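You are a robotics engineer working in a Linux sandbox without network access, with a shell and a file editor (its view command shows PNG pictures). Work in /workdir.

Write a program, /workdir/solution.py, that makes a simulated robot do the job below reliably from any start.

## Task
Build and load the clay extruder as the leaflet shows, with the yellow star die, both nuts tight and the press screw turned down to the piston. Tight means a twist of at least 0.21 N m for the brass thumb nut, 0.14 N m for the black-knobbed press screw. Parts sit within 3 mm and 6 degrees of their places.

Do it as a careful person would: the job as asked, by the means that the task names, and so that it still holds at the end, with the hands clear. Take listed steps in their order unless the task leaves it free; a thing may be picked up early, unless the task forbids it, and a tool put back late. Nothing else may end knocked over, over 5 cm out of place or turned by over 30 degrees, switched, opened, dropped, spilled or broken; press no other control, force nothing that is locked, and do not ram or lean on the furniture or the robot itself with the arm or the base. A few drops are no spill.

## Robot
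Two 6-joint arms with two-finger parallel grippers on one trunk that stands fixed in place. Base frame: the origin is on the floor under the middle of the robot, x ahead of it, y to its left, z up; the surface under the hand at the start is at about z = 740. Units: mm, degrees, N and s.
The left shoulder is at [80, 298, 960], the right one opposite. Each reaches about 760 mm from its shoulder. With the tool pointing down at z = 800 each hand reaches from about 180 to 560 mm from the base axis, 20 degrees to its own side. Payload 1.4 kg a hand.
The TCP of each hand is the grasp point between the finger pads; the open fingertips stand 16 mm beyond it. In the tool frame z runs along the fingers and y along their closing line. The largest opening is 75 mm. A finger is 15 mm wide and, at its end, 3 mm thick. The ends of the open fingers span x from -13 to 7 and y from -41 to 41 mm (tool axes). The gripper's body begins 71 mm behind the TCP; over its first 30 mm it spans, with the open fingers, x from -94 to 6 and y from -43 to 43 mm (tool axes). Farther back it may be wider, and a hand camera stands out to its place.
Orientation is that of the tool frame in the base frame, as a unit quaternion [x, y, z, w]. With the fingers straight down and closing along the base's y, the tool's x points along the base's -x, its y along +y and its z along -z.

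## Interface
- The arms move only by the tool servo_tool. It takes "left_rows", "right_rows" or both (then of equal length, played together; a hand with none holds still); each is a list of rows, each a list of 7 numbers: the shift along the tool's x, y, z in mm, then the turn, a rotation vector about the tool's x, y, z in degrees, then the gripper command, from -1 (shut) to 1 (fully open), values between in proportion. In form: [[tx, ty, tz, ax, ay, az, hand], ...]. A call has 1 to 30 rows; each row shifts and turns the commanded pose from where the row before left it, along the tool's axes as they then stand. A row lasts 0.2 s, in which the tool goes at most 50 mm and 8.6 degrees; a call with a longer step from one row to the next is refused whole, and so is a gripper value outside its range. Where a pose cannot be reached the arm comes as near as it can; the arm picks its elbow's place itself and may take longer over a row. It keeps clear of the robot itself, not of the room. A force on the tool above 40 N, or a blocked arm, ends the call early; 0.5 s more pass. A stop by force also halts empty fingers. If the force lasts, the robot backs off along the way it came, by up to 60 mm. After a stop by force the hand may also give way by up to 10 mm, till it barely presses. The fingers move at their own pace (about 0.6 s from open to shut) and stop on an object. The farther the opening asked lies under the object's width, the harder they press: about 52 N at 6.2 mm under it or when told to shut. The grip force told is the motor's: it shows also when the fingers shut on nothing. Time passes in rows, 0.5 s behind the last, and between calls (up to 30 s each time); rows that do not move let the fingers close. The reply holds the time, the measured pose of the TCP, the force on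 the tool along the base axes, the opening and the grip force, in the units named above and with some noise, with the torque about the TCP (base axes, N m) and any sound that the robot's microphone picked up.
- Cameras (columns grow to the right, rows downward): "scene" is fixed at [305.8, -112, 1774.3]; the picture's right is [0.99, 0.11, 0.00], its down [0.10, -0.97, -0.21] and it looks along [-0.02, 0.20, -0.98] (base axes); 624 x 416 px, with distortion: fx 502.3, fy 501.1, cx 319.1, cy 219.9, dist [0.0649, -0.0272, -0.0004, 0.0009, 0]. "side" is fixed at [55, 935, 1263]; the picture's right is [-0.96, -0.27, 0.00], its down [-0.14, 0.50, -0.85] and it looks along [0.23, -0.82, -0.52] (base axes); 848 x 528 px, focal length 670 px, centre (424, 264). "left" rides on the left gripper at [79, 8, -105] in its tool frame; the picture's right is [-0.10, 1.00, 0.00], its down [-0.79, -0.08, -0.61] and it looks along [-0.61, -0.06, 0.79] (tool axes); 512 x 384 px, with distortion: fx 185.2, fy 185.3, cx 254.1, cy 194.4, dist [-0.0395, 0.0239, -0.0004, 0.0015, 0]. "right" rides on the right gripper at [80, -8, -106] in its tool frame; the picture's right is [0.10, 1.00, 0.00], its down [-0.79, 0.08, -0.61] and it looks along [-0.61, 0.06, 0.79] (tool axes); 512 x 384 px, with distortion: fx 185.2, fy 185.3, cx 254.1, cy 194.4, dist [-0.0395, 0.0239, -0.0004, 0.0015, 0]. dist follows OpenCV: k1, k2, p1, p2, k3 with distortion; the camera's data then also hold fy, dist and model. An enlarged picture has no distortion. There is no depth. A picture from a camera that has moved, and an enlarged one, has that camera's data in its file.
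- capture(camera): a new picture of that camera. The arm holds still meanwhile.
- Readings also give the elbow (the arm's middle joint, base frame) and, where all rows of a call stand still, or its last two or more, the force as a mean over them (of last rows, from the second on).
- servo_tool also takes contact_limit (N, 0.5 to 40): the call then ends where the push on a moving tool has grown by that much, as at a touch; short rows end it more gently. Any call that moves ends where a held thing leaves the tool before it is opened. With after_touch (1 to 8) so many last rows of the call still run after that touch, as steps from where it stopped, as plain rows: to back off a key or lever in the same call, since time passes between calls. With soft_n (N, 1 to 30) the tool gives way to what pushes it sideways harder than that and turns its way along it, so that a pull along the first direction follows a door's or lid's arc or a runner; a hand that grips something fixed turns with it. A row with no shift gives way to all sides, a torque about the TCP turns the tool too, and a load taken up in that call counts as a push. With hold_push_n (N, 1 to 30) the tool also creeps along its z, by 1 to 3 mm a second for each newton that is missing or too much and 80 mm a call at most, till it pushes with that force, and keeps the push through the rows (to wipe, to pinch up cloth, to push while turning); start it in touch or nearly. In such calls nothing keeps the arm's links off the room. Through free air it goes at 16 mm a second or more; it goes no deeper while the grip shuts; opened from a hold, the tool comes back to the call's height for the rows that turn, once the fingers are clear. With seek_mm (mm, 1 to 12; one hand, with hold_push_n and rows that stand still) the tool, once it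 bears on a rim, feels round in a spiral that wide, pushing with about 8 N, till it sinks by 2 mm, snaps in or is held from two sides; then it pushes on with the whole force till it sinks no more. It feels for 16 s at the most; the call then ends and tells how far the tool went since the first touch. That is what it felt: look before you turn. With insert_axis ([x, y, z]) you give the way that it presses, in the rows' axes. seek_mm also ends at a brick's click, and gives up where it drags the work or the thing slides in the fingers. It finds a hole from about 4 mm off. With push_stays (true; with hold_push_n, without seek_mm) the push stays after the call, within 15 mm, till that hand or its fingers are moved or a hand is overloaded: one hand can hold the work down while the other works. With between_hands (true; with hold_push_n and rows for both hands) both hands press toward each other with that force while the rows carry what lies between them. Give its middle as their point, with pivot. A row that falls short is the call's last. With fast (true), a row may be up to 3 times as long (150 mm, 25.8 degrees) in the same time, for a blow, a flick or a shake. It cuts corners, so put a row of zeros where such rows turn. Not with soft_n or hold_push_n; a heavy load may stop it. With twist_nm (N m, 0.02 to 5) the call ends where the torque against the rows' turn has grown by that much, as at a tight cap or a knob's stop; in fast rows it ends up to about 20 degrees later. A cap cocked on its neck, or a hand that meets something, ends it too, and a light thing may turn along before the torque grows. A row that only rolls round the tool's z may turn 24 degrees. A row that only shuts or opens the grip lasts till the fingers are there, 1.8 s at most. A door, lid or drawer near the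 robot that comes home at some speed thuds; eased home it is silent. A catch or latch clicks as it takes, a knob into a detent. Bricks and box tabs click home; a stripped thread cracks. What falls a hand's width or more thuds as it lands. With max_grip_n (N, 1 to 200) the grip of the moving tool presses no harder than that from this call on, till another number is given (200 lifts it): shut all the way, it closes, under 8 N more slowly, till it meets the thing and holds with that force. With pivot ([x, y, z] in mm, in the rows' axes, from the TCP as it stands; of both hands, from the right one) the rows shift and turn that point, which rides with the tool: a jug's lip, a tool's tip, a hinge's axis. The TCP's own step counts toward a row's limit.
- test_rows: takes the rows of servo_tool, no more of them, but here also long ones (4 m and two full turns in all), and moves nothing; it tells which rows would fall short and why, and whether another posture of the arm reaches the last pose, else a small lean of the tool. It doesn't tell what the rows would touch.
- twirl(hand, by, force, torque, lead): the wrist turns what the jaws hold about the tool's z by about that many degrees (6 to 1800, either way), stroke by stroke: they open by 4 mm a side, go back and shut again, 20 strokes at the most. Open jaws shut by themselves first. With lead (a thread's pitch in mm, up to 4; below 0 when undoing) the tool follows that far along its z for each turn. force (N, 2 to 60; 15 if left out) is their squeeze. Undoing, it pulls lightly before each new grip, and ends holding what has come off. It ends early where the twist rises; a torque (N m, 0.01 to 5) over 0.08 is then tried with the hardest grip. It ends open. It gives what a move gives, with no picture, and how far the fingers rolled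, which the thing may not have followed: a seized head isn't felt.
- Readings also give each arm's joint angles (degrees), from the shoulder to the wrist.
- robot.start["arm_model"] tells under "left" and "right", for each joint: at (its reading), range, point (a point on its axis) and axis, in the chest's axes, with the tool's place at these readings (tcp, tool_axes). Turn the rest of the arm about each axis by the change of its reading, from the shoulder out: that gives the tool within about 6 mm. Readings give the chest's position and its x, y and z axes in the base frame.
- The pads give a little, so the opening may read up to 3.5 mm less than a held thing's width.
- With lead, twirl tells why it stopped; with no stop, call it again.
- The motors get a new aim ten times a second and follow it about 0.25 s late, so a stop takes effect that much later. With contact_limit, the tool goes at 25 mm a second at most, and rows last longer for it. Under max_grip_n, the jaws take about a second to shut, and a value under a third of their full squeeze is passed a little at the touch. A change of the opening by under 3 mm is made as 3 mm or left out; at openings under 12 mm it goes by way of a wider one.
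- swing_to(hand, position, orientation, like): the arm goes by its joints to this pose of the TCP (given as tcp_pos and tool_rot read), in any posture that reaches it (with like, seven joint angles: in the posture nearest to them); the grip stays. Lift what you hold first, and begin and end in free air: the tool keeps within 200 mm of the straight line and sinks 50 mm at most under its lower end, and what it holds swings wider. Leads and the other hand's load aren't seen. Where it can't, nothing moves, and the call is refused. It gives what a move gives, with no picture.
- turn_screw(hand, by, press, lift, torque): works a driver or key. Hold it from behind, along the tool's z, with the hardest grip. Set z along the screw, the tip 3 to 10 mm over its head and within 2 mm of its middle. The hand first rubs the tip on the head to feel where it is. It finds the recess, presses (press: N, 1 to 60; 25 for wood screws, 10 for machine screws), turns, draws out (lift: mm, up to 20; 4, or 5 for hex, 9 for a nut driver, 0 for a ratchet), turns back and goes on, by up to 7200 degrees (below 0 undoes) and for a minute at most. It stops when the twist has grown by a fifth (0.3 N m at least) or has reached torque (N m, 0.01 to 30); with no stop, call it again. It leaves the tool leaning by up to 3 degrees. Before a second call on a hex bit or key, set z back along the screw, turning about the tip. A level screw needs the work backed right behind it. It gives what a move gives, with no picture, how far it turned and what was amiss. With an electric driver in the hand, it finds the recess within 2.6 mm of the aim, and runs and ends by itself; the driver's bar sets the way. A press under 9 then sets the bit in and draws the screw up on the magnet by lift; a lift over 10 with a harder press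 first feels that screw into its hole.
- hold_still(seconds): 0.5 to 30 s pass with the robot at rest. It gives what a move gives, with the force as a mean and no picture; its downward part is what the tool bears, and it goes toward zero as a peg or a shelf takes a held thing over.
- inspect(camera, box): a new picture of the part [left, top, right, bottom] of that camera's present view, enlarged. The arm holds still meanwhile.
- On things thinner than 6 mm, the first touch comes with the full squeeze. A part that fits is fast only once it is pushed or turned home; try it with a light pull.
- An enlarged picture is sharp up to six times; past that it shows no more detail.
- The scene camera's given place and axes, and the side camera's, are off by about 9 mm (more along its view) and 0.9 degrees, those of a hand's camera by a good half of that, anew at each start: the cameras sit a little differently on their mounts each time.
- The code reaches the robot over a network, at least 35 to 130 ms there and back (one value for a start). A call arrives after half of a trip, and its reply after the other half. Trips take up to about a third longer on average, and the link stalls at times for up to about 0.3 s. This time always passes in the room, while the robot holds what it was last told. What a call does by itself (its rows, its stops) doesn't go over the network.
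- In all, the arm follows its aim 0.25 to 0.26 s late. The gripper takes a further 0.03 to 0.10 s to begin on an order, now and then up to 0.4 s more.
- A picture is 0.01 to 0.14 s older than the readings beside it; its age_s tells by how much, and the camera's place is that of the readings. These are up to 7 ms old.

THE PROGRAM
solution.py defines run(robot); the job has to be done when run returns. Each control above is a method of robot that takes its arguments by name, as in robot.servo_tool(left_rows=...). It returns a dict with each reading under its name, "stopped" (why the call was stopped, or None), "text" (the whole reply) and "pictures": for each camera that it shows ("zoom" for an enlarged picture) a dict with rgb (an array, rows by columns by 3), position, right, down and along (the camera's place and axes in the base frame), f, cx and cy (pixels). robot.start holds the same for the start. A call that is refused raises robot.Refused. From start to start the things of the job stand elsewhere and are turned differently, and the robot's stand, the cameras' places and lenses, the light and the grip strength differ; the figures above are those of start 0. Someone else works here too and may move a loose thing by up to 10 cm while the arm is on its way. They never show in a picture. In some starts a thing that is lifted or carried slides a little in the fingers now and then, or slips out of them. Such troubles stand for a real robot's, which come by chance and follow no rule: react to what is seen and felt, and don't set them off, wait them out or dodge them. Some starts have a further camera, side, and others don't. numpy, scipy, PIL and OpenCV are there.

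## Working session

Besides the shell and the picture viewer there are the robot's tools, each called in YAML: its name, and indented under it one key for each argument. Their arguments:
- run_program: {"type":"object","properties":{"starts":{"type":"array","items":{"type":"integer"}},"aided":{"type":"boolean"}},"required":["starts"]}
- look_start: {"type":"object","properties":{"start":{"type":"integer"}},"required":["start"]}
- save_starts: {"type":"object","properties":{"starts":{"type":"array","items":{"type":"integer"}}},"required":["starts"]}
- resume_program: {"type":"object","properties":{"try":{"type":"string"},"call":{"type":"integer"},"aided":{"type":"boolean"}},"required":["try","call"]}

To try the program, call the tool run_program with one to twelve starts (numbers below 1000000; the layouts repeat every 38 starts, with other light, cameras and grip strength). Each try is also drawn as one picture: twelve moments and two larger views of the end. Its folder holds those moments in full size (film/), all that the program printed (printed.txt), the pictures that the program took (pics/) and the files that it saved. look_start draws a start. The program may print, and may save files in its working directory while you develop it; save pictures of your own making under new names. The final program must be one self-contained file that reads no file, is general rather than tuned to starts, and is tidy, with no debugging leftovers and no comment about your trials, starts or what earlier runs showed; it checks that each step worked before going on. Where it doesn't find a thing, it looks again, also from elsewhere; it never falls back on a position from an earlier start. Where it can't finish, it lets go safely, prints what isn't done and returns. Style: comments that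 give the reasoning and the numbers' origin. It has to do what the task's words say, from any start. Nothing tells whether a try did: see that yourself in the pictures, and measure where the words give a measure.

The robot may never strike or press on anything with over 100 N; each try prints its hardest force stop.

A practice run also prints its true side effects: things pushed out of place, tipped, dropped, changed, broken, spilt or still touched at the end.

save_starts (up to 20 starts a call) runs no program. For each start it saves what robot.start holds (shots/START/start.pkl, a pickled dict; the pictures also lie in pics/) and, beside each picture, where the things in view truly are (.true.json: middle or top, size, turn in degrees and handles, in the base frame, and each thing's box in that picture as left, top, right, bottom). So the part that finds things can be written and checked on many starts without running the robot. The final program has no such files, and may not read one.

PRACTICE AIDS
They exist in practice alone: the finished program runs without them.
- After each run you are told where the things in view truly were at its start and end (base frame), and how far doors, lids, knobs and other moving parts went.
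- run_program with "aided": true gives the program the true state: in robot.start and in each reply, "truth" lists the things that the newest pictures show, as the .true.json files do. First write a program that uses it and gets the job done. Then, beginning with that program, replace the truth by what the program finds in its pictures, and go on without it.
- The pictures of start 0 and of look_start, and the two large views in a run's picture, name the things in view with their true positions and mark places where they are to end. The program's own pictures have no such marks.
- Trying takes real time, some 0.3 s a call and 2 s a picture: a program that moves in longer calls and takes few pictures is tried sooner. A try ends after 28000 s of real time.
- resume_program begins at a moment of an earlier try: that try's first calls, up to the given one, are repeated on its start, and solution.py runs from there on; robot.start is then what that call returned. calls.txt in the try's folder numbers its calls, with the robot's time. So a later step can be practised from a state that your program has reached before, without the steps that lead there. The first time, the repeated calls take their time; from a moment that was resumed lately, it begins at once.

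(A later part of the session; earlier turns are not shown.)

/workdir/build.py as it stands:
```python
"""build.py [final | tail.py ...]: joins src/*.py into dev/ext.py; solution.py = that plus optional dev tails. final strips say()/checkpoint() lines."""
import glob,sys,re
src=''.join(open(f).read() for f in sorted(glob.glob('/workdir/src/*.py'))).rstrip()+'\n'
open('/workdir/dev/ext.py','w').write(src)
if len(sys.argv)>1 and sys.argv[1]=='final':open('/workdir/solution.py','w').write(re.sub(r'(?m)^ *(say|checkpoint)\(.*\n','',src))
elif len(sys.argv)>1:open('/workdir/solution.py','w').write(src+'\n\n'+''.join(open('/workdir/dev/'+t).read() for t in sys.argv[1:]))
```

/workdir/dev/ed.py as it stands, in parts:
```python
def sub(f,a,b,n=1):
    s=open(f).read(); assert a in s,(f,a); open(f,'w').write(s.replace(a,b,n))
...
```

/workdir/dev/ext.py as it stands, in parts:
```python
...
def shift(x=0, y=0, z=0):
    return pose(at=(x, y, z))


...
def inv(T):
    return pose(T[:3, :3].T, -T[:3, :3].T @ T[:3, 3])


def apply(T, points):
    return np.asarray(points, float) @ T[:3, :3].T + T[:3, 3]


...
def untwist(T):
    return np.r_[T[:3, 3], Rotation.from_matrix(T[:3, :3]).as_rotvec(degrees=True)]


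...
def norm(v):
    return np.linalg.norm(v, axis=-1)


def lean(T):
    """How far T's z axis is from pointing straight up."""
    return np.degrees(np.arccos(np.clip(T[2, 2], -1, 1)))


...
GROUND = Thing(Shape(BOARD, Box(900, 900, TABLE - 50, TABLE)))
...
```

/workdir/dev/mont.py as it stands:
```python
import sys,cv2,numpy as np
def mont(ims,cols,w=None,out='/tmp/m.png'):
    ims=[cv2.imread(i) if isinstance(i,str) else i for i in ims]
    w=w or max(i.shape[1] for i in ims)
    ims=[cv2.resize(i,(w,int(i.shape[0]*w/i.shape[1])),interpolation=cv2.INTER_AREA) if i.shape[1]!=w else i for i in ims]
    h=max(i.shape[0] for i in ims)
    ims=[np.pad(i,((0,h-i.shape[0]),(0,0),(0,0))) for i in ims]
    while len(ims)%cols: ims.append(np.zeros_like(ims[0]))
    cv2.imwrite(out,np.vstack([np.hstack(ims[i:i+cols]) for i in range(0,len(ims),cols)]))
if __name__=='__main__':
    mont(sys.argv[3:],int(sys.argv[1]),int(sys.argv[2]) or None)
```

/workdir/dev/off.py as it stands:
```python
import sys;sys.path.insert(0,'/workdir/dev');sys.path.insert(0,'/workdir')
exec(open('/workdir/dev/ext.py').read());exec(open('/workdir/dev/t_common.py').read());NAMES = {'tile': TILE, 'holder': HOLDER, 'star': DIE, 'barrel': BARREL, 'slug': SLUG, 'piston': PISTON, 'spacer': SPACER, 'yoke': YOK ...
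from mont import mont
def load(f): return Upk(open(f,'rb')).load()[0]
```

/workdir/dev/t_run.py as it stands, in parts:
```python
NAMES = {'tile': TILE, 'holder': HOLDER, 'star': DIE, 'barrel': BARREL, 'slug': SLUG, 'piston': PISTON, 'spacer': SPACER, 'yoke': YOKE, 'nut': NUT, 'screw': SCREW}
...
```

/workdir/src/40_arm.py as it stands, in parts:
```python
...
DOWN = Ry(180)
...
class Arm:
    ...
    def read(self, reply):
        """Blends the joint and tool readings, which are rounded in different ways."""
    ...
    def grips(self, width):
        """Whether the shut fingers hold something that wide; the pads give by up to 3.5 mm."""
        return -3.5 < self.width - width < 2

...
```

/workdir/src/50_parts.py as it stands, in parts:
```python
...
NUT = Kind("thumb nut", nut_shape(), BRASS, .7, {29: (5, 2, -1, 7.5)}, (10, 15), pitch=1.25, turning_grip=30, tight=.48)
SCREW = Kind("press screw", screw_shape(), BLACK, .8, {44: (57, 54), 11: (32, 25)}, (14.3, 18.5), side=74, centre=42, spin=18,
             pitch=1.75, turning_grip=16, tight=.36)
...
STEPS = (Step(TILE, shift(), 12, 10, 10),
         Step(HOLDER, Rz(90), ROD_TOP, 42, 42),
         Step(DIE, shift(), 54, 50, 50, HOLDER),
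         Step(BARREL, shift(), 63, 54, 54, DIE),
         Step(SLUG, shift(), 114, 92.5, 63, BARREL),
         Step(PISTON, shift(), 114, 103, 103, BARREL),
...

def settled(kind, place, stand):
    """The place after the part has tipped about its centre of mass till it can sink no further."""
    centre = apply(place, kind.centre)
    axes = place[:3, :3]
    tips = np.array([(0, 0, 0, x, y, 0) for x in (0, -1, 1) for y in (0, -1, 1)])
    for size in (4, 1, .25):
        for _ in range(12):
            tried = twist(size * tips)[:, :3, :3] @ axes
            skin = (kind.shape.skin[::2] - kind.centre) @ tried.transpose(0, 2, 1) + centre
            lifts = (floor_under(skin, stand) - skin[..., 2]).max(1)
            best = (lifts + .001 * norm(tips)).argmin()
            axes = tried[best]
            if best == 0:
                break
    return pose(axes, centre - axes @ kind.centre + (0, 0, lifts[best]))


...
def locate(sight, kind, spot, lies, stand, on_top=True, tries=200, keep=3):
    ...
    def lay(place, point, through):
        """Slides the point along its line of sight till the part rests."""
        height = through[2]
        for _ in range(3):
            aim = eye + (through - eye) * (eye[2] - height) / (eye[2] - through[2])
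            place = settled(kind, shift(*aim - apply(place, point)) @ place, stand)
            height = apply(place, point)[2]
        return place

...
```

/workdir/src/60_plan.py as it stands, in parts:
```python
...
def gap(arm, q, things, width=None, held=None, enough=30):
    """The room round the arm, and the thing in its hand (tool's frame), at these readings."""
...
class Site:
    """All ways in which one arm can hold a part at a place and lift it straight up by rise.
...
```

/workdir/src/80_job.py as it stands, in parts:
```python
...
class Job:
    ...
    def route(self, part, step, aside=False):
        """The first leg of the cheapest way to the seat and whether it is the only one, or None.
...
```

```bash
cd /workdir && sed -n 340,700p src/80_job.py
```

```text
    def move_stand(self, place):
        for part in self.built[1:]:
            part.place = place @ inv(self.stand.place) @ part.place
        self.stand.place = place

    def find_stand(self, arm, region):
        """Measures the stand from where the hand is now, and returns the pictures with one of the region.

        From some sides little of the stand shows, so the parts that fit its rods closely are
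        first fitted along with it.
        """
        held = [Thing(arm.held.shape, arm.tool @ arm.held.place)] if arm.held else []
        sight = arm.look([*self.things(), *held], None, region)
        rigid = [self.stand, *(part for part in self.built[1:] if part.kind in (HOLDER, SPACER, YOKE))]
        rough = Sight(sight.views, sight.camera, sight.doubt, [h for h in sight.hiders if h not in rigid])
        found = rough.find(Group(*rigid), self.stand.place, spread(1, 1, .2, .05, .05, .5))
        if found.score < .55:
            pushed = rough.find(Group(*rigid), self.stand.place, spread(6, 6, .2, .05, .05, 4), wide=True)
            found = pushed if pushed.score > found.score + .08 else found
        say('  stand', found.score, found.count, untwist(found.pose))
        if found.score < .4:
            raise Setback("the stand is not where it was")
        sight.doubt = carried(found.cov, inv(sight.camera) @ found.pose)
        self.move_stand(found.pose)
        if len(rigid) > 1:
            self.move_stand(sight.find(STAND, found.pose, spread(.5, .5, .1, .02, .02, .3), self.stand).pose)
        return sight

    def find_seat(self, arm, step):
        """Where the held part has to go."""
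        near = Thing(Shape(Box(35, 75, step.entry - 20, step.entry)), self.stand.place)
        sight = self.find_stand(arm, near.surround(0))
        seat = self.stand.place @ step.spot
        for part in self.built[1:]:
            if part.kind is step.into:
                found = sight.find(part.shape, part.place, spread(.7, .7, .15, .1, .1, .4), part)
                seat[:3, 3] += seat[:3, :2] @ (inv(seat) @ found.pose)[:2, 3]
        say('  seat', untwist(self.stand.place), 'off', (inv(self.stand.place @ step.spot) @ seat)[:2, 3])
        return seat

    def aim(self, arm, planned, place):
        """The tool pose near the planned one that brings the held part to the place."""
        part = arm.held
        would = inv(place) @ planned @ part.place
        alike = 360 / len(part.kind.turns)
        yaw = heading(would) if part.kind.round else round(heading(would) / alike) * alike
        return place @ Rz(yaw) @ inv(part.place)

    def feel_in(self, arm, mouth, depth, reach=2.5):
        """Slides the held part to and fro over the mouth, pressing lightly; tells whether it sank in.

        The sweeps run along the arm's reach, each a little further to one side. The hand's height
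        is known to 2 mm only, so over a shallow seat it first touches the rim to learn it.
        """
        part, axes = arm.held, arm.axes_at(mouth)

        def foot():
            return (inv(axes) @ arm.tool @ part.place)[:3, 3]

        def press(spot, force, rows):
            tool = self.aim(arm, self.leg.end, pose(mouth[:3, :3], apply(axes, spot)))
            arm.bear(tool, axes[:3, :3] @ force, part.place[:3, 3], rows)
            say('  press', np.array(spot), np.array(force), 'foot', foot(), 'turn', untwist(tool @ inv(arm.tool))[3:], np.array(arm.reply['ft_force']))
            if norm(foot()[:2]) > (8.5 if part.kind in (SPACER, NUT) else 13):
                raise Setback(f"the {part.kind.name} slid off its seat")
            return foot()[2]

        if depth < SHALLOW:
            sunk = max(press((-RIM, 0, -5), (0, 0, 0), 5), -1.5) - .55 * depth
        else:
            sunk = -3
            if foot()[2] < sunk or press((0, 0, -6.5), (0, 0, 0), 5) < sunk:
                return True
        drag, way = (.6, 1) if depth < SHALLOW else (.3, -np.sign(foot()[0]))
        for sweep, side in enumerate(np.array((0, 1, 1, -1, -1, 2, 2, -2, -2, 0)) * reach / 3):
            end = reach * min(1 + sweep / 4, 1.6)
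            for push in range(4):
                x, y, _ = foot()
                if press((way * end, 1.6 * side - .6 * y, -1), (way * drag, 0, -2.5), 3 if push else 5) < sunk:
                    return True
                if way * foot()[0] > .5 * end or drag == 3:
                    break
                drag = min(drag + (.15 if way * (foot()[0] - x) > 2.5 else .5), 3)     # once sliding, it runs on
            drag, way = .65 * drag + .25, -way
        return False

    def lower(self, arm, seat, goal, force):
        """Lets the held part down to a height over its seat, and there draws it toward the middle."""
        part, pull = arm.held, np.zeros(2)

        def foot():
            return (inv(seat) @ arm.tool @ part.place)[:3, 3]

        for _ in range(14):
            before = foot()[2]
            to = max(goal, before - 16)
            push = seat[:3, :3] @ (*pull, -force * (to == goal))
            arm.bear(self.aim(arm, self.leg.end, seat @ shift(z=to)), push, part.place[:3, 3],
                     int(abs(before - to) / 4) + 2)
            say('  lower', to, pull, foot(), np.array(arm.reply['ft_force']))
            if foot()[2] > to + (6 if to > goal else 2.6):
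                if not self.feel_in(arm, seat @ shift(z=max(foot()[2], goal + 5.6)), 6, 1.5):
                    if foot()[2] < goal + 5:    # perhaps it has only slid in the fingers; a look will tell
                        return
                    break
            elif to == goal:
                if norm(foot()[:2]) < 1 or norm(pull) > 1:
                    return
                pull -= .7 * foot()[:2] / norm(foot()[:2])
        raise Setback(f"the {part.kind.name} jams")

    def catch_thread(self, arm, seat):
        """Turns the held part a little, since it would tip off if let go before. A light pull tests it."""
        part = arm.held
        axis = seat @ shift(z=(inv(seat) @ arm.tool @ part.place)[2, 3])
        tools = [axis @ Rz(-yaw) @ inv(axis) @ self.aim(arm, self.leg.end, axis) for yaw in range(0, 26, 5)]
        arm.bear(tools[0], (0, 0, -2.5), part.place[:3, 3], 4)
        say('  centred', (inv(seat) @ arm.tool @ part.place)[:3, 3])
        arm.follow([arm.joints(tool) for tool in tools[1:]], pace=10, push=2)
        low = arm.tool[2, 3]
        arm.bear(shift(z=8.5) @ tools[-1], (0, 0, 0), PADS, 4)
        say('  pull', (inv(seat) @ axis)[:3, 3], (inv(seat) @ arm.tool @ part.place)[:3, 3], arm.tool[2, 3] - low)
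        if arm.tool[2, 3] > low + 3:
            raise Setback(f"the {part.kind.name} does not catch its thread")
        arm.bear(tools[-1], (0, 0, 0), PADS, 3)

    def insert(self, step):
        arm = self.leg.arm
        part, top = arm.held, max(ROD_TOP + 12, step.release + 25)
        seat, depth = self.stand.place @ step.spot, step.entry - step.release
        release = (inv(seat) @ self.leg.end @ inv(part.kind.grips[self.leg.grip]))[2, 3]

        def at(z):
            return self.aim(arm, self.leg.end, seat @ shift(z=z))

        extra = next((dz for dz in (14, 7) if strain(arm.rough_joints(at(top + dz))) < 8), 0)
        self.travel(arm, arm.joints(at(top + extra)))
        self.check_hand(arm)
        seat = self.find_seat(arm, step)
        if top > step.entry + 20:
            arm.settle(at(top), (2.5, 1.5, 5), part.place)
            self.slide(arm, at(step.entry + 12))
            self.check_hand(arm)
            seat = self.find_seat(arm, step)
        aside = arm.axes_at(seat)[:3, 0] * -RIM * (depth < SHALLOW)
        arm.settle(shift(*aside) @ at(step.entry + 6), (2.5, .7, 4), part.place)
        entered = self.feel_in(arm, seat @ shift(z=step.entry), depth)
        if entered and step.entry > ROD_NECK > step.release:
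            entered = self.feel_in(arm, seat @ shift(z=ROD_NECK), 6, 1.5)
        if part.kind.pitch:
            self.catch_thread(arm, seat)
        elif entered or depth < SHALLOW:    # in a shallow seat it can't fall, and a look will tell
            self.lower(arm, self.stand.place @ step.spot, release, 1.5 * (release < step.seat + 3))
        else:
            raise Setback(f"the {part.kind.name} does not go in")
        tool = arm.tool
        self.leave(arm)
        self.slide(arm, shift(z=25) @ tool)
        self.confirm(arm, part, step)
        self.slide(arm, shift(z=max(25, top - release - 10)) @ tool, 35)

    def confirm(self, arm, part, step):
        """Counts the part as built in, if a picture shows it at its seat."""
        seat = step.spot @ shift(z=step.release if part.kind.pitch else step.seat)
        left = inv(self.stand.place @ seat) @ part.place
        part.place = self.stand.place @ seat @ shift(*left[:2, 3]) @ Rz(heading(left))
        sight = self.find_stand(arm, part.surround(12))
        found = sight.find(part.shape, part.place, spread(1.5, 1.5, 1.5, 2, 2, 1 + part.kind.spin), part, wide=True)
        if found.count > 20 and found.score < .4:
            askew = sight.find(part.shape, part.place, spread(4, 4, 3, 15, 15, 1 + part.kind.spin), part, wide=True)
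            found = askew if askew.score > found.score + .1 else found
        off = inv(self.stand.place @ seat) @ found.pose
        say('placed', part.kind.name, arm.width, found.score, found.count, untwist(off))
        part.place = found.pose
        if found.count > 20:        # the barrel may hide the slug
            if found.score < .25:
                self.loose.remove(part)
                raise Setback(f"the {part.kind.name} did not stay at its seat")
            slack = 2.5 if part.kind.pitch or part.kind is SLUG else 1
            if norm(off[:2, 3]) > 2.8 * slack or abs(off[2, 3]) > 2 * slack or lean(off) > 2.5 * slack:
                raise Setback(f"the {part.kind.name} does not sit right")
        self.loose.remove(part)
        self.built.append(part)
        part.place = self.stand.place @ seat @ Rz(heading(off) if part.kind.round else 0)

    def plan_strokes(self, part):
        """The arm and the grip that best turn the part, and the headings of one stroke."""
        kind, plans = part.kind, []
        for arm in self.arms:
            site = Site(arm, kind, shift(*part.place[:3, 3]) @ shift(z=-6), 25, self.things(part), free=True, play=12,
                        slant=42)
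            if stroke := best_stroke(site, np.flatnonzero(kind.widths == kind.width), STROKE // 15):
                plans.append((stroke[0] + 2 * (arm is not self.leg.arm), arm, *stroke[1:]))
        if not plans:
            raise Setback(f"no hand can turn the {kind.name}")
        cost, arm, grip, first = min(plans, key=lambda plan: plan[0])
        say('STROKES', arm.name, cost, untwist(kind.grips[grip] @ DOWN), first)
        return arm, kind.grips[grip], np.linspace(first, first - STROKE, 17)

    def thread(self, step):
        """Turns the part down stroke by stroke till it meets its seat, and tightens it."""
        part, kind = self.built[-1], step.kind
        arm, grip, headings = self.plan_strokes(part)

        def tool(yaw):
            return shift(*part.place[:3, 3]) @ Rz(yaw) @ grip

        def height():
            """Finds the part anew, since each stroke may push the loose stand a little."""
            found = self.look_at(arm, part).find(part.shape, part.place, spread(1.5, 1.5, 1.5, .3, .3, kind.spin),
                                                 part, wide=True)
            say('STROKE seen', found.score, untwist(inv(self.stand.place @ step.spot) @ found.pose))
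            if found.score < .3:
                raise Setback(f"the {kind.name} is not on its thread")
            part.place = shift(*found.pose[:3, 3]) @ Rz(heading(found.pose))
            return part.place[2, 3] - self.stand.place[2, 3] - step.seat

        self.only(arm)
        arm.opening = kind.width + 14
        self.travel(arm, arm.joints(tool(headings[0]) @ shift(z=-42)))
        height()
        arm.settle(tool(headings[0]) @ shift(z=-25), (3, 2, 5), tries=2)
        arm.go(arm.joints(tool(headings[0])), pace=12)
        arm.settle(tool(headings[0]), (2, 2, 2.5), tries=2)
        stalled = False
        for _ in range(int(2 * 360 / STROKE * (step.release - step.seat) / kind.pitch)):
            above = height()
            if stalled and above < 1.8:
                break
            arm.grip(0, max_grip_n=kind.turning_grip)
            path = [arm.joints(tool(yaw)) for yaw in headings]
            try:
                arm.follow(path[1:], pace=14, push=1.5 * (above > step.release - step.seat - 3), twist_nm=.15)
                stalled = False
            except Setback as e:
                say('   stop', e)
                stalled = True
            say('    end', (arm.tool @ inv(grip) - part.place)[:3, 3], heading(arm.tool @ inv(grip)) - headings[0], arm.width, np.array(arm.reply['ft_force']), np.array(arm.reply['ft_torque']))
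            arm.grip(kind.width + 14)
            done = int(np.argmin([norm(q - arm.q) for q in path]))
            arm.follow(path[:max(done, 1)][::-1], pace=14)
        else:
            raise Setback(f"the {kind.name} does not come down")
        checkpoint(self, 'threaded')
        self.tighten(arm, part, [tool(yaw) for yaw in np.arange(headings[2], headings[-1], -1)])
        arm.go(arm.joints(arm.tool @ shift(z=-42)), pace=12)

    def tighten(self, arm, part, tools):
        """Turns on in small steps, with the hardest grip, until the twist is enough."""
        arm.go(arm.joints(tools[0]), pace=10)
        arm.settle(tools[0], (2, 2, 2.5), tries=2)
        arm.grip(0, max_grip_n=200)
        for before, tool in zip(tools, tools[1:]):
            q = arm.joints(tool)
            step = 10 * (q - arm.joints(before))
            arm.send([arm.lead(q, step)])
            torque = arm.twist_on(apply(part.place, part.kind.head), step)[5]
            say('   tight', torque, heading(arm.tool @ inv(tools[0])), arm.width, np.array(arm.reply['ft_force']), np.array(arm.reply['ft_torque']))
            if torque > part.kind.tight:
                break
        self.let_go(arm)
        if torque < part.kind.tight:
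            raise Setback(f"the {part.kind.name} does not get tight")

    def back_off(self, arm):
        """Takes the hand straight up, till it and its load are above what stands near."""
        points = [apply(arm.tool, (0, 0, FINGER_Z[-1]))]
        if arm.held:
            points += list(apply(arm.tool @ arm.held.place, arm.held.shape.corners))
        tops = [apply(t.place, t.shape.corners)[:, 2].max() for t in (*self.loose, *self.built)
                if norm(t.middle[:2] - points[0][:2]) < t.shape.reach + 50]
        rise = max(tops, default=30) + 12 - np.min(points, 0)[2]
        if rise > 3:
            self.lift(arm, rise)

    def recover(self, keep):
        """Frees both hands after a setback. A part that is still held is kept, or else put back."""
        for arm in self.arms:
            if arm.held and not arm.grips(arm.held.kind.widths[self.leg.grip]):
                arm.held = None
            if not arm.held and arm.opening == 0:
                self.let_go(arm)
            try:
                self.back_off(arm)
            except Stuck:
                if not arm.held:
                    raise
                self.leave(arm)
                self.back_off(arm)
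            if arm.held and not keep:
                self.set_down(arm, self.leg.start)

    def carry_out(self, number, step):
        """Does one of the leaflet's steps, and starts it over after each setback."""
        for attempt in range(10):
            try:
                if attempt:
                    self.recover(keep=attempt % 2 and self.inserting)
                elif number == 1:
                    self.clear_ahead(step)
                holding = any(arm.held for arm in self.arms)
                if attempt and not holding:
                    self.survey(step.kind if len(self.built) <= number else None)
                if len(self.built) <= number:
                    if not holding:
                        self.inserting = False
                        self.fetch(step)
                    self.inserting = True
                    self.insert(step)
                if step.kind.pitch:
                    self.thread(step)
                return True
            except Setback as trouble:
                print(f"Setback with the {step.kind.name}: {trouble}.")
                say('SETBACK', trouble)
        return False

    def prepare(self):
        self.find_bench()
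        self.survey()
        for arm in self.arms[::-1]:
            self.calibrate(arm)
        checkpoint(self, 'prepared')

    def finish(self):
        """Puts down what is still held and takes both hands clear."""
        for _ in range(3):
            try:
                self.recover(keep=False)
                for arm in self.arms:
                    self.park(arm)
                return
            except Setback as trouble:
                print(f"Setback while clearing the hands: {trouble}.")
```

```bash
cd /workdir && python3 - <<'E'
exec(open('/workdir/dev/ed.py').read())
sub('src/50_parts.py','(14.3, 18.5)','(14.3, 19.2)')
E
python3 build.py t_common.py t_run.py && python3 - <<'E'
exec(open('/workdir/dev/off.py').read())
for k in NAMES.values():
    print(k.name, len(k.grips), {w:int((k.widths==w).sum()) for w in set(k.widths)}, 'flipped', int((k.grips[:,2,2]>0.4).sum()))
E
cat dev/tck.py; cat dev/ed.py
```

```text
white tile 25 {np.int64(50): 25} flipped 0
die holder 811 {np.int64(58): 811} flipped 343
yellow star die 21 {np.int64(13): 2, np.int64(46): 19} flipped 0
barrel 102 {np.int64(60): 2, np.int64(55): 100} flipped 38
clay slug 35 {np.int64(40): 2, np.int64(38): 33} flipped 2
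piston 35 {np.float64(24.0): 2, np.float64(38.6): 33} flipped 2
spacer 198 {np.float64(15.6): 198} flipped 12
yoke 117 {np.int64(36): 117} flipped 51
thumb nut 189 {np.int64(29): 189} flipped 71
press screw 155 {np.float64(11.0): 56, np.float64(44.0): 97, np.float64(14.3): 2} flipped 73
"""routes from real checkpoints: tck.py RUN [starts]"""
exec(open('/workdir/dev/off.py').read())
import glob
for d in sorted(glob.glob(f'/workdir/runs/{sys.argv[1]}_start*')):
    if sys.argv[2:] and d.split('start')[1] not in sys.argv[2:]: continue
    out=[]
    for f in sorted(glob.glob(d+'/ck_*.pkl'),key=lambda f:int(f.split('_')[-1][:-4])):
        job=load(f); n=len(job.built)-1
        if n>=12 or getattr(job,'done',0)!=n: continue
        step=STEPS[n]; k=step.kind; parts=[p for p in job.loose if p.kind is k]
        if not parts: continue
        part=min(parts, key=lambda part: norm(part.place[:3, 3] - step.spot[:3, 3]))
        for i in range(4):
            way=job.route(part,step)
            if not way: out.append(k.name+' FAIL'); break
            leg,direct=way; g=untwist(k.grips[leg.grip]@DOWN); arm=leg.arm; place=leg.end@inv(k.grips[leg.grip])
            arm.q=arm.rough_joints(shift(z=job.lift_for(k,part.place))@leg.start); t=time.process_time()
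            try: np_=len(free_path(arm,arm.rough_joints(shift(z=(max(25,ROD_TOP+12-place[2,3]) if direct else 45))@leg.end),[GROUND,*job.things(part)],Thing(k.shape,inv(k.grips[leg.grip]))))
            except Setback: np_='NOPATH'
            if not direct or i or leg.cost>9 or np_=='NOPATH': out.append(f"{k.name.split()[-1]} {arm.name[0]} c{leg.cost:.0f} w{k.widths[leg.grip]:.0f} t{-g[4]:.0f} z{place[2,3]:.0f} p{np_} {time.process_time()-t:.0f}s")
            if direct: break
            part.place=place
    print(d.split('/')[-1],' | '.join(out),flush=True)
def sub(f,a,b,n=1):
    s=open(f).read(); assert a in s,(f,a); open(f,'w').write(s.replace(a,b,n))
def between(f,a,b,new):
    s=open(f).read(); i=s.index(a); j=s.index(b,i) if b else len(s); open(f,'w').write(s[:i]+new+s[j:])
```

```bash
cd /workdir && cat > /tmp/t14.py <<'E'
exec(open('/workdir/dev/off.py').read())
job=load('/workdir/runs/028_start14/ck_766.pkl')
part=[p for p in job.loose if p.kind is SCREW][0]
print(untwist(part.place), lean(part.place), part.place[:3,2], apply(inv(job.base),part.middle))
things=job.things(part)
for arm in job.arms:
    s=Site(arm,SCREW,part.place,45,things)
    idx=np.argwhere(np.isfinite(s.costs))
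    print(arm.name,len(idx))
    for g,k in sorted(idx.tolist(),key=lambda i:s.costs[i[0],i[1]])[:14]:
        q=s.low[g,k]; T=s.tools[g,k]
        print(g,k,round(s.costs[g,k],1),SCREW.widths[g],untwist(SCREW.grips[g]@DOWN),'tilt',round(180-lean(T)),'q',q,'gnd',round(gap(arm,q,[GROUND],s.widths[g]),1),'things',round(gap(arm,q,things,s.widths[g]),1))
t=time.time();print(job.route(part,STEPS[-1]),time.time()-t)
E
python3 /tmp/t14.py
```

```text
[ 129.61 -192.67   -8.02   69.47   30.73   44.28] 73.7050712851022 [ 0.73 -0.62  0.28] [665.33 -99.43 754.08]
left 0
right 39
149 2 0.8 11.0 [  -9.66    0.     30.9    -0.   -105.     -0.  ] tilt 43 q [ 17.73  69.17 -32.9  -80.78  -8.67 -57.3 ] gnd 0.4 things -11.2
154 9 0.9 14.3 [  0.    29.2   64.85 -90.    -0.     0.  ] tilt 47 q [ 14.2   67.11 -33.1  -81.75  14.56  33.17] gnd 18.8 things 3.6
90 3 1.0 44.0 [ -9.91   0.    61.18  -0.   -97.5   -0.  ] tilt 50 q [ 10.52  71.2  -31.95 -91.02  11.21 -55.26] gnd -3.8 things -6.0
94 2 1.0 44.0 [  -9.24    0.     58.66   -0.   -112.5    -0.  ] tilt 49 q [ 17.3   69.57 -32.68 -85.99 -14.43 -56.09] gnd 0.4 things -19.9
89 3 1.0 44.0 [ -9.91   0.    64.18  -0.   -97.5   -0.  ] tilt 50 q [ 10.29  71.62 -33.04 -90.32  11.39 -55.1 ] gnd -2.9 things -5.2
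93 2 1.0 44.0 [  -9.24    0.     61.66   -0.   -112.5    -0.  ] tilt 49 q [ 17.04  69.92 -33.59 -85.47 -14.25 -55.9 ] gnd 1.3 things -19.1
150 2 1.0 11.0 [  -9.24    0.     29.66   -0.   -112.5    -0.  ] tilt 49 q [ 19.81  66.78 -25.   -90.4  -16.22 -57.91] gnd 0.2 things -15.7
91 3 1.1 44.0 [  -9.66    0.     62.9    -0.   -105.     -0.  ] tilt 54 q [  12.12   68.21  -23.14 -101.5     3.96  -56.9 ] gnd -3.1 things -18.9
92 3 1.1 44.0 [  -9.66    0.     59.9    -0.   -105.     -0.  ] tilt 54 q [  12.37   67.93  -22.3  -102.06    3.76  -57.05] gnd -4.0 things -19.8
149 3 1.1 11.0 [  -9.66    0.     30.9    -0.   -105.     -0.  ] tilt 54 q [  14.8    65.57  -15.   -107.08    1.82  -58.51] gnd -0.9 things -18.4
93 3 1.2 44.0 [  -9.24    0.     61.66   -0.   -112.5    -0.  ] tilt 59 q [  14.14   66.69  -16.44 -111.03   -3.82  -58.07] gnd -3.3 things -33.3
94 3 1.2 44.0 [  -9.24    0.     58.66   -0.   -112.5    -0.  ] tilt 59 q [  14.4    66.48  -15.74 -111.51   -4.04  -58.21] gnd -4.1 things -34.1
150 3 1.2 11.0 [  -9.24    0.     29.66   -0.   -112.5    -0.  ] tilt 59 q [  16.96   64.74   -9.59 -115.8    -6.19  -59.6 ] gnd -12.2 things -19.5
92 2 1.3 44.0 [  -9.66    0.     59.9    -0.   -105.     -0.  ] tilt 43 q [ 15.33  73.27 -43.17 -74.86  -7.09 -55.48] gnd 0.6 things -3.1
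(Leg(cost=np.float64(18.038588776533473), arm=<__main__.Arm object at 0x7ff12d068a50>, grip=np.int64(154), start=array([[  -0.31,   -0.73,    0.61,  159.37],
       [  -0.67,    0.62,    0.41, -244.89],
       [  -0.68,   -0.28,   -0.68,   29.99],
       [   0.  ,    0.  ,    0.  ,    1.  ]]), end=array([[  0.86,  -0.  ,   0.51, -14.98],
       [ -0.51,  -0.  ,   0.86, -24.31],
       [ -0.  ,  -1.  ,  -0.  , 203.14],
       [  0.  ,   0.  ,   0.  ,   1.  ]])), True) 2.2129247188568115
```

```bash
cd /workdir && cat dev/slips.py; python3 dev/slips.py 028 | cut -c1-170 | head -50; grep -h SETBACK runs/028_start*/log.txt | sed 's/^\[[^]]*\]//' | sort | uniq -c | sort -rn | head -30
```

```text
import sys,re,glob,numpy as np
for d in sorted(glob.glob(f'/workdir/runs/{sys.argv[1]}_start*')):
    part=None;out=[]
    for l in open(d+'/log.txt'):
        m=re.match(r'\[(\d+) (\d+)s \d+r\] +(.*)',l)
        if not m: continue
        n,t,r=m.groups()
        if r.startswith('ROUTE'): part=re.match(r'ROUTE (.*?) (left|right)',r).group(1).split()[-1]
        if r.startswith('gripped'): tg=int(t); g=r.split()[1:3]
        if r.startswith('hand'):
            v=[float(x) for x in re.findall(r'-?\d+\.?\d*',r)]
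            if v[2]>v[1]+.04 or v[1]<.4: out.append(f'{n} {part} +{int(t)-tg}s w{v[0]} s{v[1]}/{v[2]} foot{np.round(v[-3:],1)} rot{np.round(v[6:9],1)}')
        if 'left the tool' in r or 'slipped' in r: out.append(f'{n} {part} +{int(t)-tg}s DROP')
    print(d.split('/')[-1]); print('\n'.join('   '+o for o in out)) if out else 0
028_start0
028_start1
   724 screw +10s w42.4 s0.43/0.56 foot[ 2.   1.8 -0.4] rot[14.4  3.3  6.8]
   758 screw +50s w42.0 s0.54/0.59 foot[-0.7 -0.3  3.8] rot[-1.8 -3.5 -1.7]
   794 screw +10s w42.4 s0.46/0.64 foot[ 5.6  0.6 -8. ] rot[24.2  6.2  8.9]
028_start10
   77 tile +8s w49.2 s0.37/0.38 foot[-0.  -0.5 -0.1] rot[-0.2 -0.1 -0.2]
028_start11
   118 holder +9s w57.4 s0.32/0.66 foot[2.4 0.2 3.8] rot[ 0.1 -1.6  0. ]
   121 holder +12s DROP
028_start14
   74 tile +9s w48.8 s0.29/0.3 foot[-0.7 -0.1 -0.2] rot[ 0.1 -0.8  0.1]
028_start15
   100 tile +8s w49.1 s0.3/0.32 foot[-0.7  0.2 -0.2] rot[ 0.1 -0.9 -0.1]
028_start16
   74 tile +8s w49.0 s0.26/0.31 foot[ 0.4  0.2 -3. ] rot[-0.3  0.  -0. ]
   267 piston +10s w38.4 s0.4/0.56 foot[ 0.  -0.7 -3.2] rot[ 1.7  3.9 -1. ]
028_start18
028_start2
   274 slug +7s DROP
028_start3
   74 tile +9s w49.1 s0.3/0.32 foot[-2.4  0.7 -0.4] rot[-0.1 -0.7 -0.2]
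   159 die +7s DROP
028_start5
   75 tile +9s w49.0 s0.39/0.39 foot[-0.4  0.2 -0.2] rot[-0.1  0.2  0.2]
028_start7
   243 slug +11s w36.9 s0.48/0.64 foot[2.5 0.1 0.4] rot[ 0.2  0.7 -0.4]
     18  SETBACK a pose is out of reach
      7  SETBACK no grip takes the press screw to its place
      6  SETBACK the yellow star die is not to be seen
      4  SETBACK the press screw does not catch its thread
      3  SETBACK the die holder is not where it was
      2  SETBACK something is in the left hand's way
      1  SETBACK the yoke slid off its seat
      1  SETBACK the yoke jams
      1  SETBACK the yellow star die slipped out of the fingers
      1  SETBACK the white tile jams
      1  SETBACK the thumb nut slid off its seat
      1  SETBACK the spacer slid off its seat
      1  SETBACK the left hand is caught
      1  SETBACK the left arm was stopped: stopped in row 5 (left hand): the held thing left the tool; the commanded pose is now the measured one
      1  SETBACK the left arm was stopped: stopped in row 4 (left hand): the held thing left the tool; the commanded pose is now the measured one
      1  SETBACK the fingers missed the yoke
      1  SETBACK the die holder slid off its seat
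      1  SETBACK the clay slug slid off its seat
      1  SETBACK the barrel is not where it was
      1  SETBACK something is in the right hand's way
      1  SETBACK no free way was found
```

```bash
cd /workdir && for s in 0 1 2 3 5 7 10 11 14 15 16 18; do echo "== $s"; grep -h -E "SETBACK|SOUND|END" runs/028_start$s/log.txt | cut -c1-130 | head -8; done
```

```text
== 0
[115 145s 216r] SETBACK the die holder is not where it was
[434 544s 880r] SETBACK the yoke jams
[1014 1610s 3117r] END
== 1
[110 156s 193r] SETBACK the die holder is not where it was
[738 1235s 2101r] SETBACK the press screw does not catch its thread
[754 1252s 2131r] SETBACK the press screw does not catch its thread
[811 1326s 2217r] SETBACK the press screw does not catch its thread
[827 1343s 2248r] SETBACK the press screw does not catch its thread
[866 1397s 2304r] SETBACK something is in the right hand's way
[1041 1771s 2975r] END
== 2
[113 146s 253r] SETBACK the white tile jams
[274 348s 529r] SETBACK the left arm was stopped: stopped in row 5 (left hand): the held thing left the tool; the commanded pose i
[905 1534s 2852r] END
== 3
[159 224s 285r] SETBACK the yellow star die slipped out of the fingers
[161 226s 287r] SOUND ['heard: thud']
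[243 333s 403r] SETBACK the yellow star die is not to be seen
[325 439s 504r] SETBACK the yellow star die is not to be seen
[407 546s 602r] SETBACK the yellow star die is not to be seen
[489 653s 696r] SETBACK the yellow star die is not to be seen
[571 760s 791r] SETBACK the yellow star die is not to be seen
[653 867s 884r] SETBACK the yellow star die is not to be seen
== 5
[401 519s 750r] SETBACK the left hand is caught
[964 1662s 2963r] END
== 7
[426 533s 784r] SETBACK something is in the left hand's way
[439 546s 799r] SETBACK something is in the left hand's way
[769 1225s 2290r] SETBACK no free way was found
[770 1227s 2292r] SETBACK a pose is out of reach
[770 1227s 2292r] SETBACK a pose is out of reach
[770 1227s 2292r] SETBACK a pose is out of reach
[770 1227s 2292r] SETBACK a pose is out of reach
[770 1227s 2292r] SETBACK a pose is out of reach
== 10
[837 1448s 2761r] END
== 11
[121 161s 216r] SETBACK the left arm was stopped: stopped in row 4 (left hand): the held thing left the tool; the commanded pose i
[124 169s 232r] SOUND ['heard: thud']
[137 184s 260r] SETBACK the die holder is not where it was
[139 188s 262r] SETBACK a pose is out of reach
[140 189s 263r] SETBACK a pose is out of reach
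[141 190s 264r] SETBACK a pose is out of reach
[141 190s 264r] SETBACK a pose is out of reach
[141 190s 264r] SETBACK a pose is out of reach
== 14
[126 172s 239r] SETBACK the die holder slid off its seat
[199 261s 382r] SETBACK the barrel is not where it was
[282 362s 521r] SETBACK the clay slug slid off its seat
[435 550s 812r] SETBACK the yoke slid off its seat
[766 1231s 2197r] SETBACK no grip takes the press screw to its place
[778 1237s 2207r] SETBACK no grip takes the press screw to its place
[789 1237s 2218r] SETBACK no grip takes the press screw to its place
[800 1237s 2228r] SETBACK no grip takes the press screw to its place
== 15
[894 1608s 2850r] END
== 16
[307 404s 579r] SETBACK the spacer slid off its seat
[589 919s 1610r] SETBACK a pose is out of reach
[600 919s 1618r] SETBACK a pose is out of reach
[611 919s 1627r] SETBACK a pose is out of reach
[622 919s 1636r] SETBACK a pose is out of reach
[633 919s 1644r] SETBACK a pose is out of reach
[644 919s 1653r] SETBACK a pose is out of reach
[655 919s 1661r] SETBACK a pose is out of reach
== 18
[348 453s 680r] SETBACK the fingers missed the yoke
[589 876s 1589r] SETBACK the thumb nut slid off its seat
[917 1587s 3004r] END
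```

```bash
cd /workdir && grep -n -E "star|gripped 46" runs/028_start3/log.txt | head -8 | cut -c1-260; ls runs/028_start3/fits/ | grep die | grep jpg | head -20; cat dev/tcl.py; cat dev/sv.py; cat dev/tsv.py
```

```text
1:[14 8s 34r] SURVEY [('die holder', array([-118.,  390.,   -2.]), 7), ('yoke', array([ -85., -198.,    0.]), 0), ('barrel', array([-142.,  148.,    0.]), 0), ('spacer', array([ 55., 230.,   0.]), 0), ('spacer', array([ 55., 160.,   0.]), 1), ('white tile', ar
63:[142 196s 255r] ROUTE yellow star die left 4.9 46 [ -5.     0.    22.95   0.   -30.     0.  ] [-5.77 -1.55 73.25] True
64:[144 201s 260r]   measure yellow star die 0.42 100.5 [ 9.89 -1.49 -3.85] 15.06
65:[149 208s 266r] ROUTE yellow star die left 5.67 46 [ -6.09   0.    22.49   0.   -37.5    0.  ] [-6.86 -1.55 72.79] True
66:[151 210s 269r]   measure yellow star die 0.38 98.4 [ 0.58  0.75 -0.19] 14.26
69:[155 217s 276r]   gripped 46 41.2 [-0.7   0.7   1.    0.   -0.22  0.06]
70:[159 224s 285r] SETBACK the yellow star die slipped out of the fingers
83:[243 333s 403r] SETBACK the yellow star die is not to be seen
0144_36_die.jpg
0144_37_die.jpg
0144_38_die.jpg
0151_39_die.jpg
0151_40_die.jpg
0151_41_die.jpg
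0151_42_die.jpg
exec(open('/workdir/dev/sv.py').read())
want=sys.argv[1]; ims=[]; keep=[]; SC={}; FS={}
for s in map(int,sys.argv[2:]) if sys.argv[2:] else (1,3,6,7,10,11,13,14,15,16,18,19):
    d=survey_data(s); out=[]; parts=[Part(next(k for k in NAMES.values() if k.name==n),P) for n,P in pickle.load(open(f'/tmp/found{s}.pkl','rb'))[0]]
    for name,mid,sight in close_data(s):
        if want!='all' and want not in name: continue
        k=next(k for k in NAMES.values() if k.name==name); st=Thing(STAND)
        kk,c,tr=min([x for x in d['parts'] if x[0] is k],key=lambda x:norm(x[1]-mid)); t=time.process_time()
        p0=min([p for p in parts if p.kind is k],key=lambda p:norm(p.middle-c)); sight.hiders+= [st,Thing(Shape(BLOCK)),GROUND]+[p for p in parts if p is not p0]
        f=locate(sight,k,apply(p0.place,k.head),k.lies_like(p0.place),st,False,tries=600); t=time.process_time()-t
        g=locate(sight,k,apply(p0.place,k.head)+(20,25,0),k.lies_like(p0.place),st,False,tries=600)
        if norm(g.pose[:3,3]-f.pose[:3,3])>8: FS.setdefault(k.name,[]).append(round(float(g.score),2))
        p=Part(k,f.pose); e=p.middle-c; tl=lean(p.place); SC.setdefault(k.name,[]).append(round(float(f.score),2))
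        if want!='all' or norm(e)>2.5 or abs(tl-tr['tilt'])>2 or f.score<.42:
            out.append(f"{k.name} {f.score:.2f} e{e.round(1)} tilt {tl:.0f}/{tr['tilt']} {t:.1f}s")
            fn=f'/tmp/cl{len(ims)}.png'; cv2.imwrite(fn,overlay(sight,k.shape,f.pose,None,f'{s} {f.score:.2f}')); ims.append(fn)
        keep.append((s,name,f.pose))
    print(s,' | '.join(out),flush=True)
for k in SC: print(k,sorted(SC[k])[:5],'false',sorted(FS.get(k,[]))[-5:])
pickle.dump(keep,open(f'/tmp/keep_{want}.pkl','wb')); os.system('python3 /workdir/dev/mont.py 5 400 '+' '.join(ims))
exec(open('/workdir/dev/off.py').read())
import glob
def mkview(t): 
    png,f,c=t; return View(dict(rgb=cv2.imdecode(png,1),f=f,cx=c[0]+.5,cy=c[1]+.5))
SURV={int(f.split('start')[1].split('/')[0]):f for f in sorted(glob.glob('/workdir/runs/0*/survey.pkl'))}
def survey_data(s):
    d=pickle.load(open(SURV[s],'rb')); d['views']=[mkview(v) for v in d['views']]
    S=np.mean([t['centre'] for t in d['truth'] if 'spacer' in t['name']],0)-(55,195,37)
    d['S']=S; d['parts']=[(k,np.array(t['centre'])-S,t) for t in d['truth'] for n,k in NAMES.items() if n in t['name']]
    return d
def close_data(s):
    out=[]
    for c in pickle.load(open(SURV[s].replace('survey','close'),'rb')):
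        out.append((c['name'],c['middle'],Sight([mkview(c['views'][0])],c['camera'],c['doubt'],[Thing(finger_shape(round(c['width'])),c['tool'])])))
    return out
exec(open('/workdir/dev/sv.py').read())
ims=[]; res={}
_fp=Survey.find_part
def fp(self,*a):
    f=_fp(self,*a)
    if f: SC[f.pose.tobytes()]=f.score
    return f
Survey.find_part=fp; SC={}
for s in map(int,sys.argv[1:]) if sys.argv[1:] else sorted(SURV):
    d=survey_data(s); t=time.process_time(); stand=Thing(STAND); S=Survey(d['views'],d['camera'],stand)
    cl=S.find_clutter(); n0=len(S.spots)
    for c in cl+[Thing(Shape(BLOCK))]: S.claim(c)
    S.claim(stand,20); n1=len(S.spots); out=[]
    found=S.find_parts([st.kind for st in STEPS],[stand,Thing(Shape(BLOCK))])
    for p in found:
        k=p.kind; sc=SC[p.place.tobytes()]
        kk,c,tr=min([x for x in d['parts'] if x[0] is k],key=lambda x:norm(x[1]-p.middle))
        e=p.middle-c; tl=lean(p.place); dt=min(abs(tl-tr['tilt']),abs(180-tl-tr['tilt']) if k.two_ended or tr['tilt']>60 else 999)
        res.setdefault(k.name,[]).append(sc)
        if norm(e)>4 or dt>5 or sc<.45: out.append(f"{k.name} {sc:.2f} e{e.round()} tilt {tl:.0f}/{tr['tilt']}")
    print(s,n0,n1,len(S.spots),f'{time.process_time()-t:.1f}s clutter',len(cl),'parts',len(found),' | '.join(out),flush=True)
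    pickle.dump(([(p.kind.name,p.place) for p in found],[(c.shape.solids[0].low,c.shape.solids[0].high,c.place) for c in cl]),open(f'/tmp/found{s}.pkl','wb'))
    im=np.clip(S.image[...,::-1],0,255).astype(np.uint8).copy(); eye=d['camera'][:3,3]
    def px(P): P=eye+(P-eye)*((eye[2]-8)/(eye[2]-P[:,2]))[:,None]; return ((P[:,:2]-S.LOW)/S.STEP)[:,::-1].round().astype(int)
    for p in found+cl:
        for u in px(apply(p.place,p.shape.skin if len(p.shape.skin) else p.shape.corners)): cv2.circle(im,tuple(u),0 if p in found else 1 if len(p.shape.skin) else 4,(0,255,0),-1)
    for u in px(np.array(S.spots).reshape(-1,3)): cv2.circle(im,tuple(u),4,(255,0,255),-1)
    cv2.imwrite(f'/tmp/sv{s}.png',im)
print({k:(round(float(min(v)),2),round(float(np.median(v)),2)) for k,v in res.items()})
```

```bash
cd /workdir && python3 dev/mont.py 4 380 runs/028_start3/fits/0144_3[678]_die.jpg runs/028_start3/fits/0151_{39,40,41,42}_die.jpg; grep -o "('yellow star die[^)]*), [0-9]*)" runs/028_start3/log.txt | head -2; ls runs/028_start3 | head -30
```

```text
('yellow star die', array([102., -20.,  -0.]), 6)
calls.txt
ck_102.pkl
ck_142.pkl
ck_63.pkl
film
film.png
fits
log.txt
pics
printed.txt
solution.py
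sv_14.pkl
sv_173.pkl
sv_180.pkl
sv_186.pkl
sv_194.pkl
sv_202.pkl
sv_209.pkl
sv_216.pkl
sv_222.pkl
sv_229.pkl
sv_236.pkl
sv_243.pkl
sv_255.pkl
sv_262.pkl
sv_268.pkl
sv_276.pkl
sv_284.pkl
sv_291.pkl
sv_298.pkl
```

View /tmp/m.png

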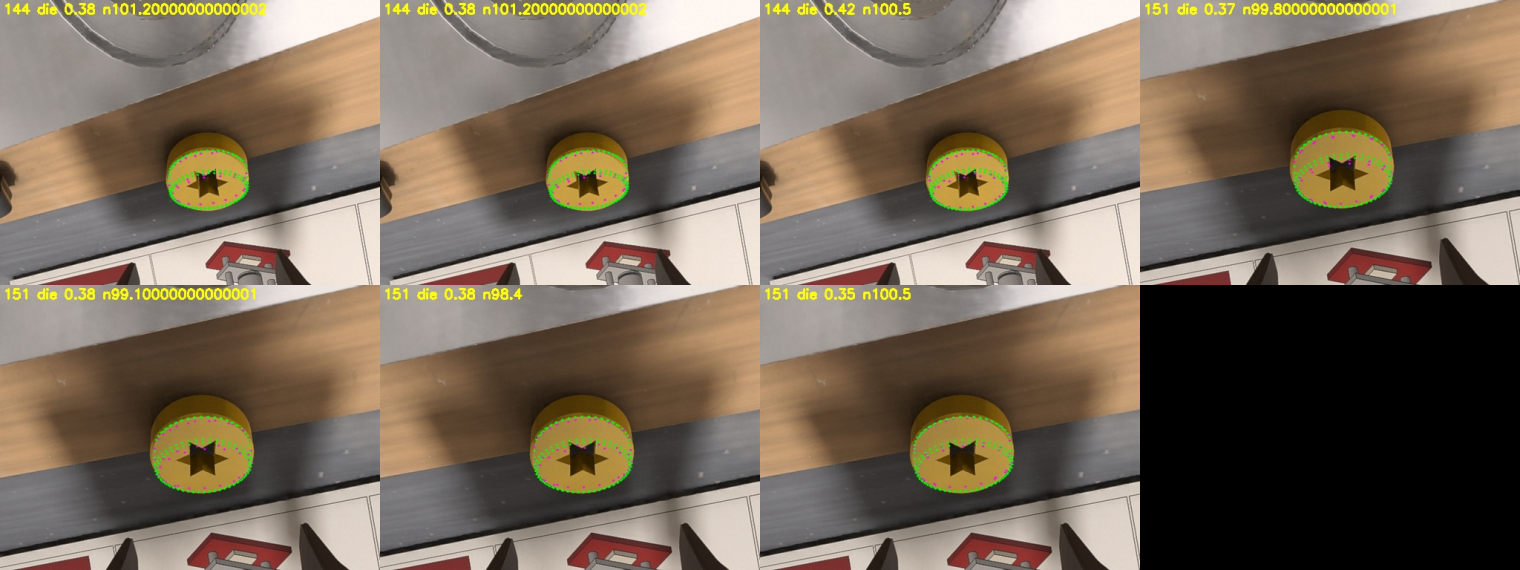

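```bash
cd /workdir && python3 - <<'E'
exec(open('/workdir/dev/ed.py').read())
f='src/50_parts.py'
sub(f,'''def settled(kind, place, stand):
    """The place after the part has tipped about its centre of mass till it can sink no further."""''','''def settled(kind, place, stand, slack=.1):
    """The place after the part has tipped about its centre of mass till it can sink no further.
    It stays as it is while that centre lies less than the slack beyond its support."""''')
sub(f,"best = (lifts + .001 * norm(tips)).argmin()","best = (lifts + slack * np.radians(size * norm(tips))).argmin()")
sub(f,"place = settled(kind, shift(*aim - apply(place, point)) @ place, stand)","place = settled(kind, shift(*aim - apply(place, point)) @ place, stand, 4.5 if lean(place) % 180 < 1 else .1)")
E
python3 build.py t_common.py t_run.py; ls runs/*/survey.pkl | wc -l; time python3 dev/tsv.py 2>&1 | cut -c1-220; time python3 dev/tcl.py all | cut -c1-200
```

```text
32
0 54 30 6 7.1s clutter 3 parts 12 
1 61 28 6 6.8s clutter 4 parts 12 thumb nut 0.79 e[-1. -1. -1.] tilt 15/24
2 56 25 2 4.9s clutter 4 parts 12 
3 62 24 6 5.3s clutter 4 parts 12 
4 55 32 7 6.9s clutter 4 parts 12 
5 57 29 5 6.1s clutter 4 parts 12 
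6 59 28 3 5.0s clutter 4 parts 12 
7 73 38 15 7.9s clutter 4 parts 12 press screw 0.58 e[-5. -0. -1.] tilt 74/74
10 65 25 3 5.5s clutter 4 parts 12 
11 61 33 8 7.1s clutter 4 parts 12 
13 58 25 3 5.1s clutter 4 parts 12 
14 59 30 7 7.1s clutter 4 parts 12 
15 63 34 9 7.8s clutter 4 parts 12 
16 58 31 7 9.3s clutter 4 parts 12 
18 52 26 4 6.6s clutter 4 parts 12 press screw 0.42 e[-3. -2. -1.] tilt 84/86
19 63 33 9 7.2s clutter 3 parts 12 
{'die holder': (0.76, 0.81), 'yoke': (0.82, 0.84), 'barrel': (0.7, 0.76), 'spacer': (0.63, 0.73), 'white tile': (0.62, 0.71), 'clay slug': (0.55, 0.65), 'yellow star die': (0.6, 0.69), 'piston': (0.5, 0.62), 'thumb nut':
1 thumb nut 0.72 e[-0.8  3.4  4.4] tilt 26/24 0.6s
3 
6 
7 press screw 0.45 e[-4.3 -1.   0.1] tilt 75/74 0.5s
10 piston 0.34 e[ 2.3  1.4 -0.4] tilt 26/28 0.3s
11 
13 piston 0.49 e[-1.6 -1.6 -0.8] tilt 24/27 0.4s
14 press screw 0.56 e[ 2.5 -3.   0.5] tilt 74/74 0.3s | piston 0.50 e[2.8 0.6 0.6] tilt 1/0 0.1s
15 
16 piston 0.26 e[-1.   2.5 -0.3] tilt 28/31 0.4s
18 
19 
yellow star die [0.68, 0.71, 0.71, 0.71, 0.73] false [0.12, 0.12, 0.12, 0.18, 0.19]
press screw [0.44, 0.44, 0.45, 0.51, 0.52] false [0.23, 0.24, 0.25, 0.25, 0.3]
yoke [0.8, 0.8, 0.83, 0.84, 0.86] false [0.29, 0.29, 0.3, 0.32, 0.34]
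thumb nut [0.51, 0.62, 0.69, 0.7, 0.72] false [0.19, 0.25, 0.26, 0.28, 0.37]
white tile [0.64, 0.65, 0.66, 0.68, 0.69] false [0.2, 0.21, 0.22, 0.23, 0.3]
barrel [0.62, 0.63, 0.64, 0.67, 0.67] false [0.13, 0.16, 0.16, 0.16, 0.18]
spacer [0.6, 0.62, 0.64, 0.65, 0.66] false [0.18, 0.19, 0.19, 0.2, 0.21]
die holder [0.75, 0.77, 0.77, 0.77, 0.8] false [0.35, 0.37, 0.38, 0.39, 0.4]
piston [0.26, 0.34, 0.42, 0.45, 0.46] false [0.07, 0.08, 0.08, 0.11, 0.17]
clay slug [0.47, 0.47, 0.47, 0.49, 0.5] false [0.09, 0.11, 0.12, 0.13, 0.13]
real	1m48.034s
user	1m47.616s
sys	0m0.516s

real	1m2.477s
user	1m1.270s
sys	0m1.480s
```

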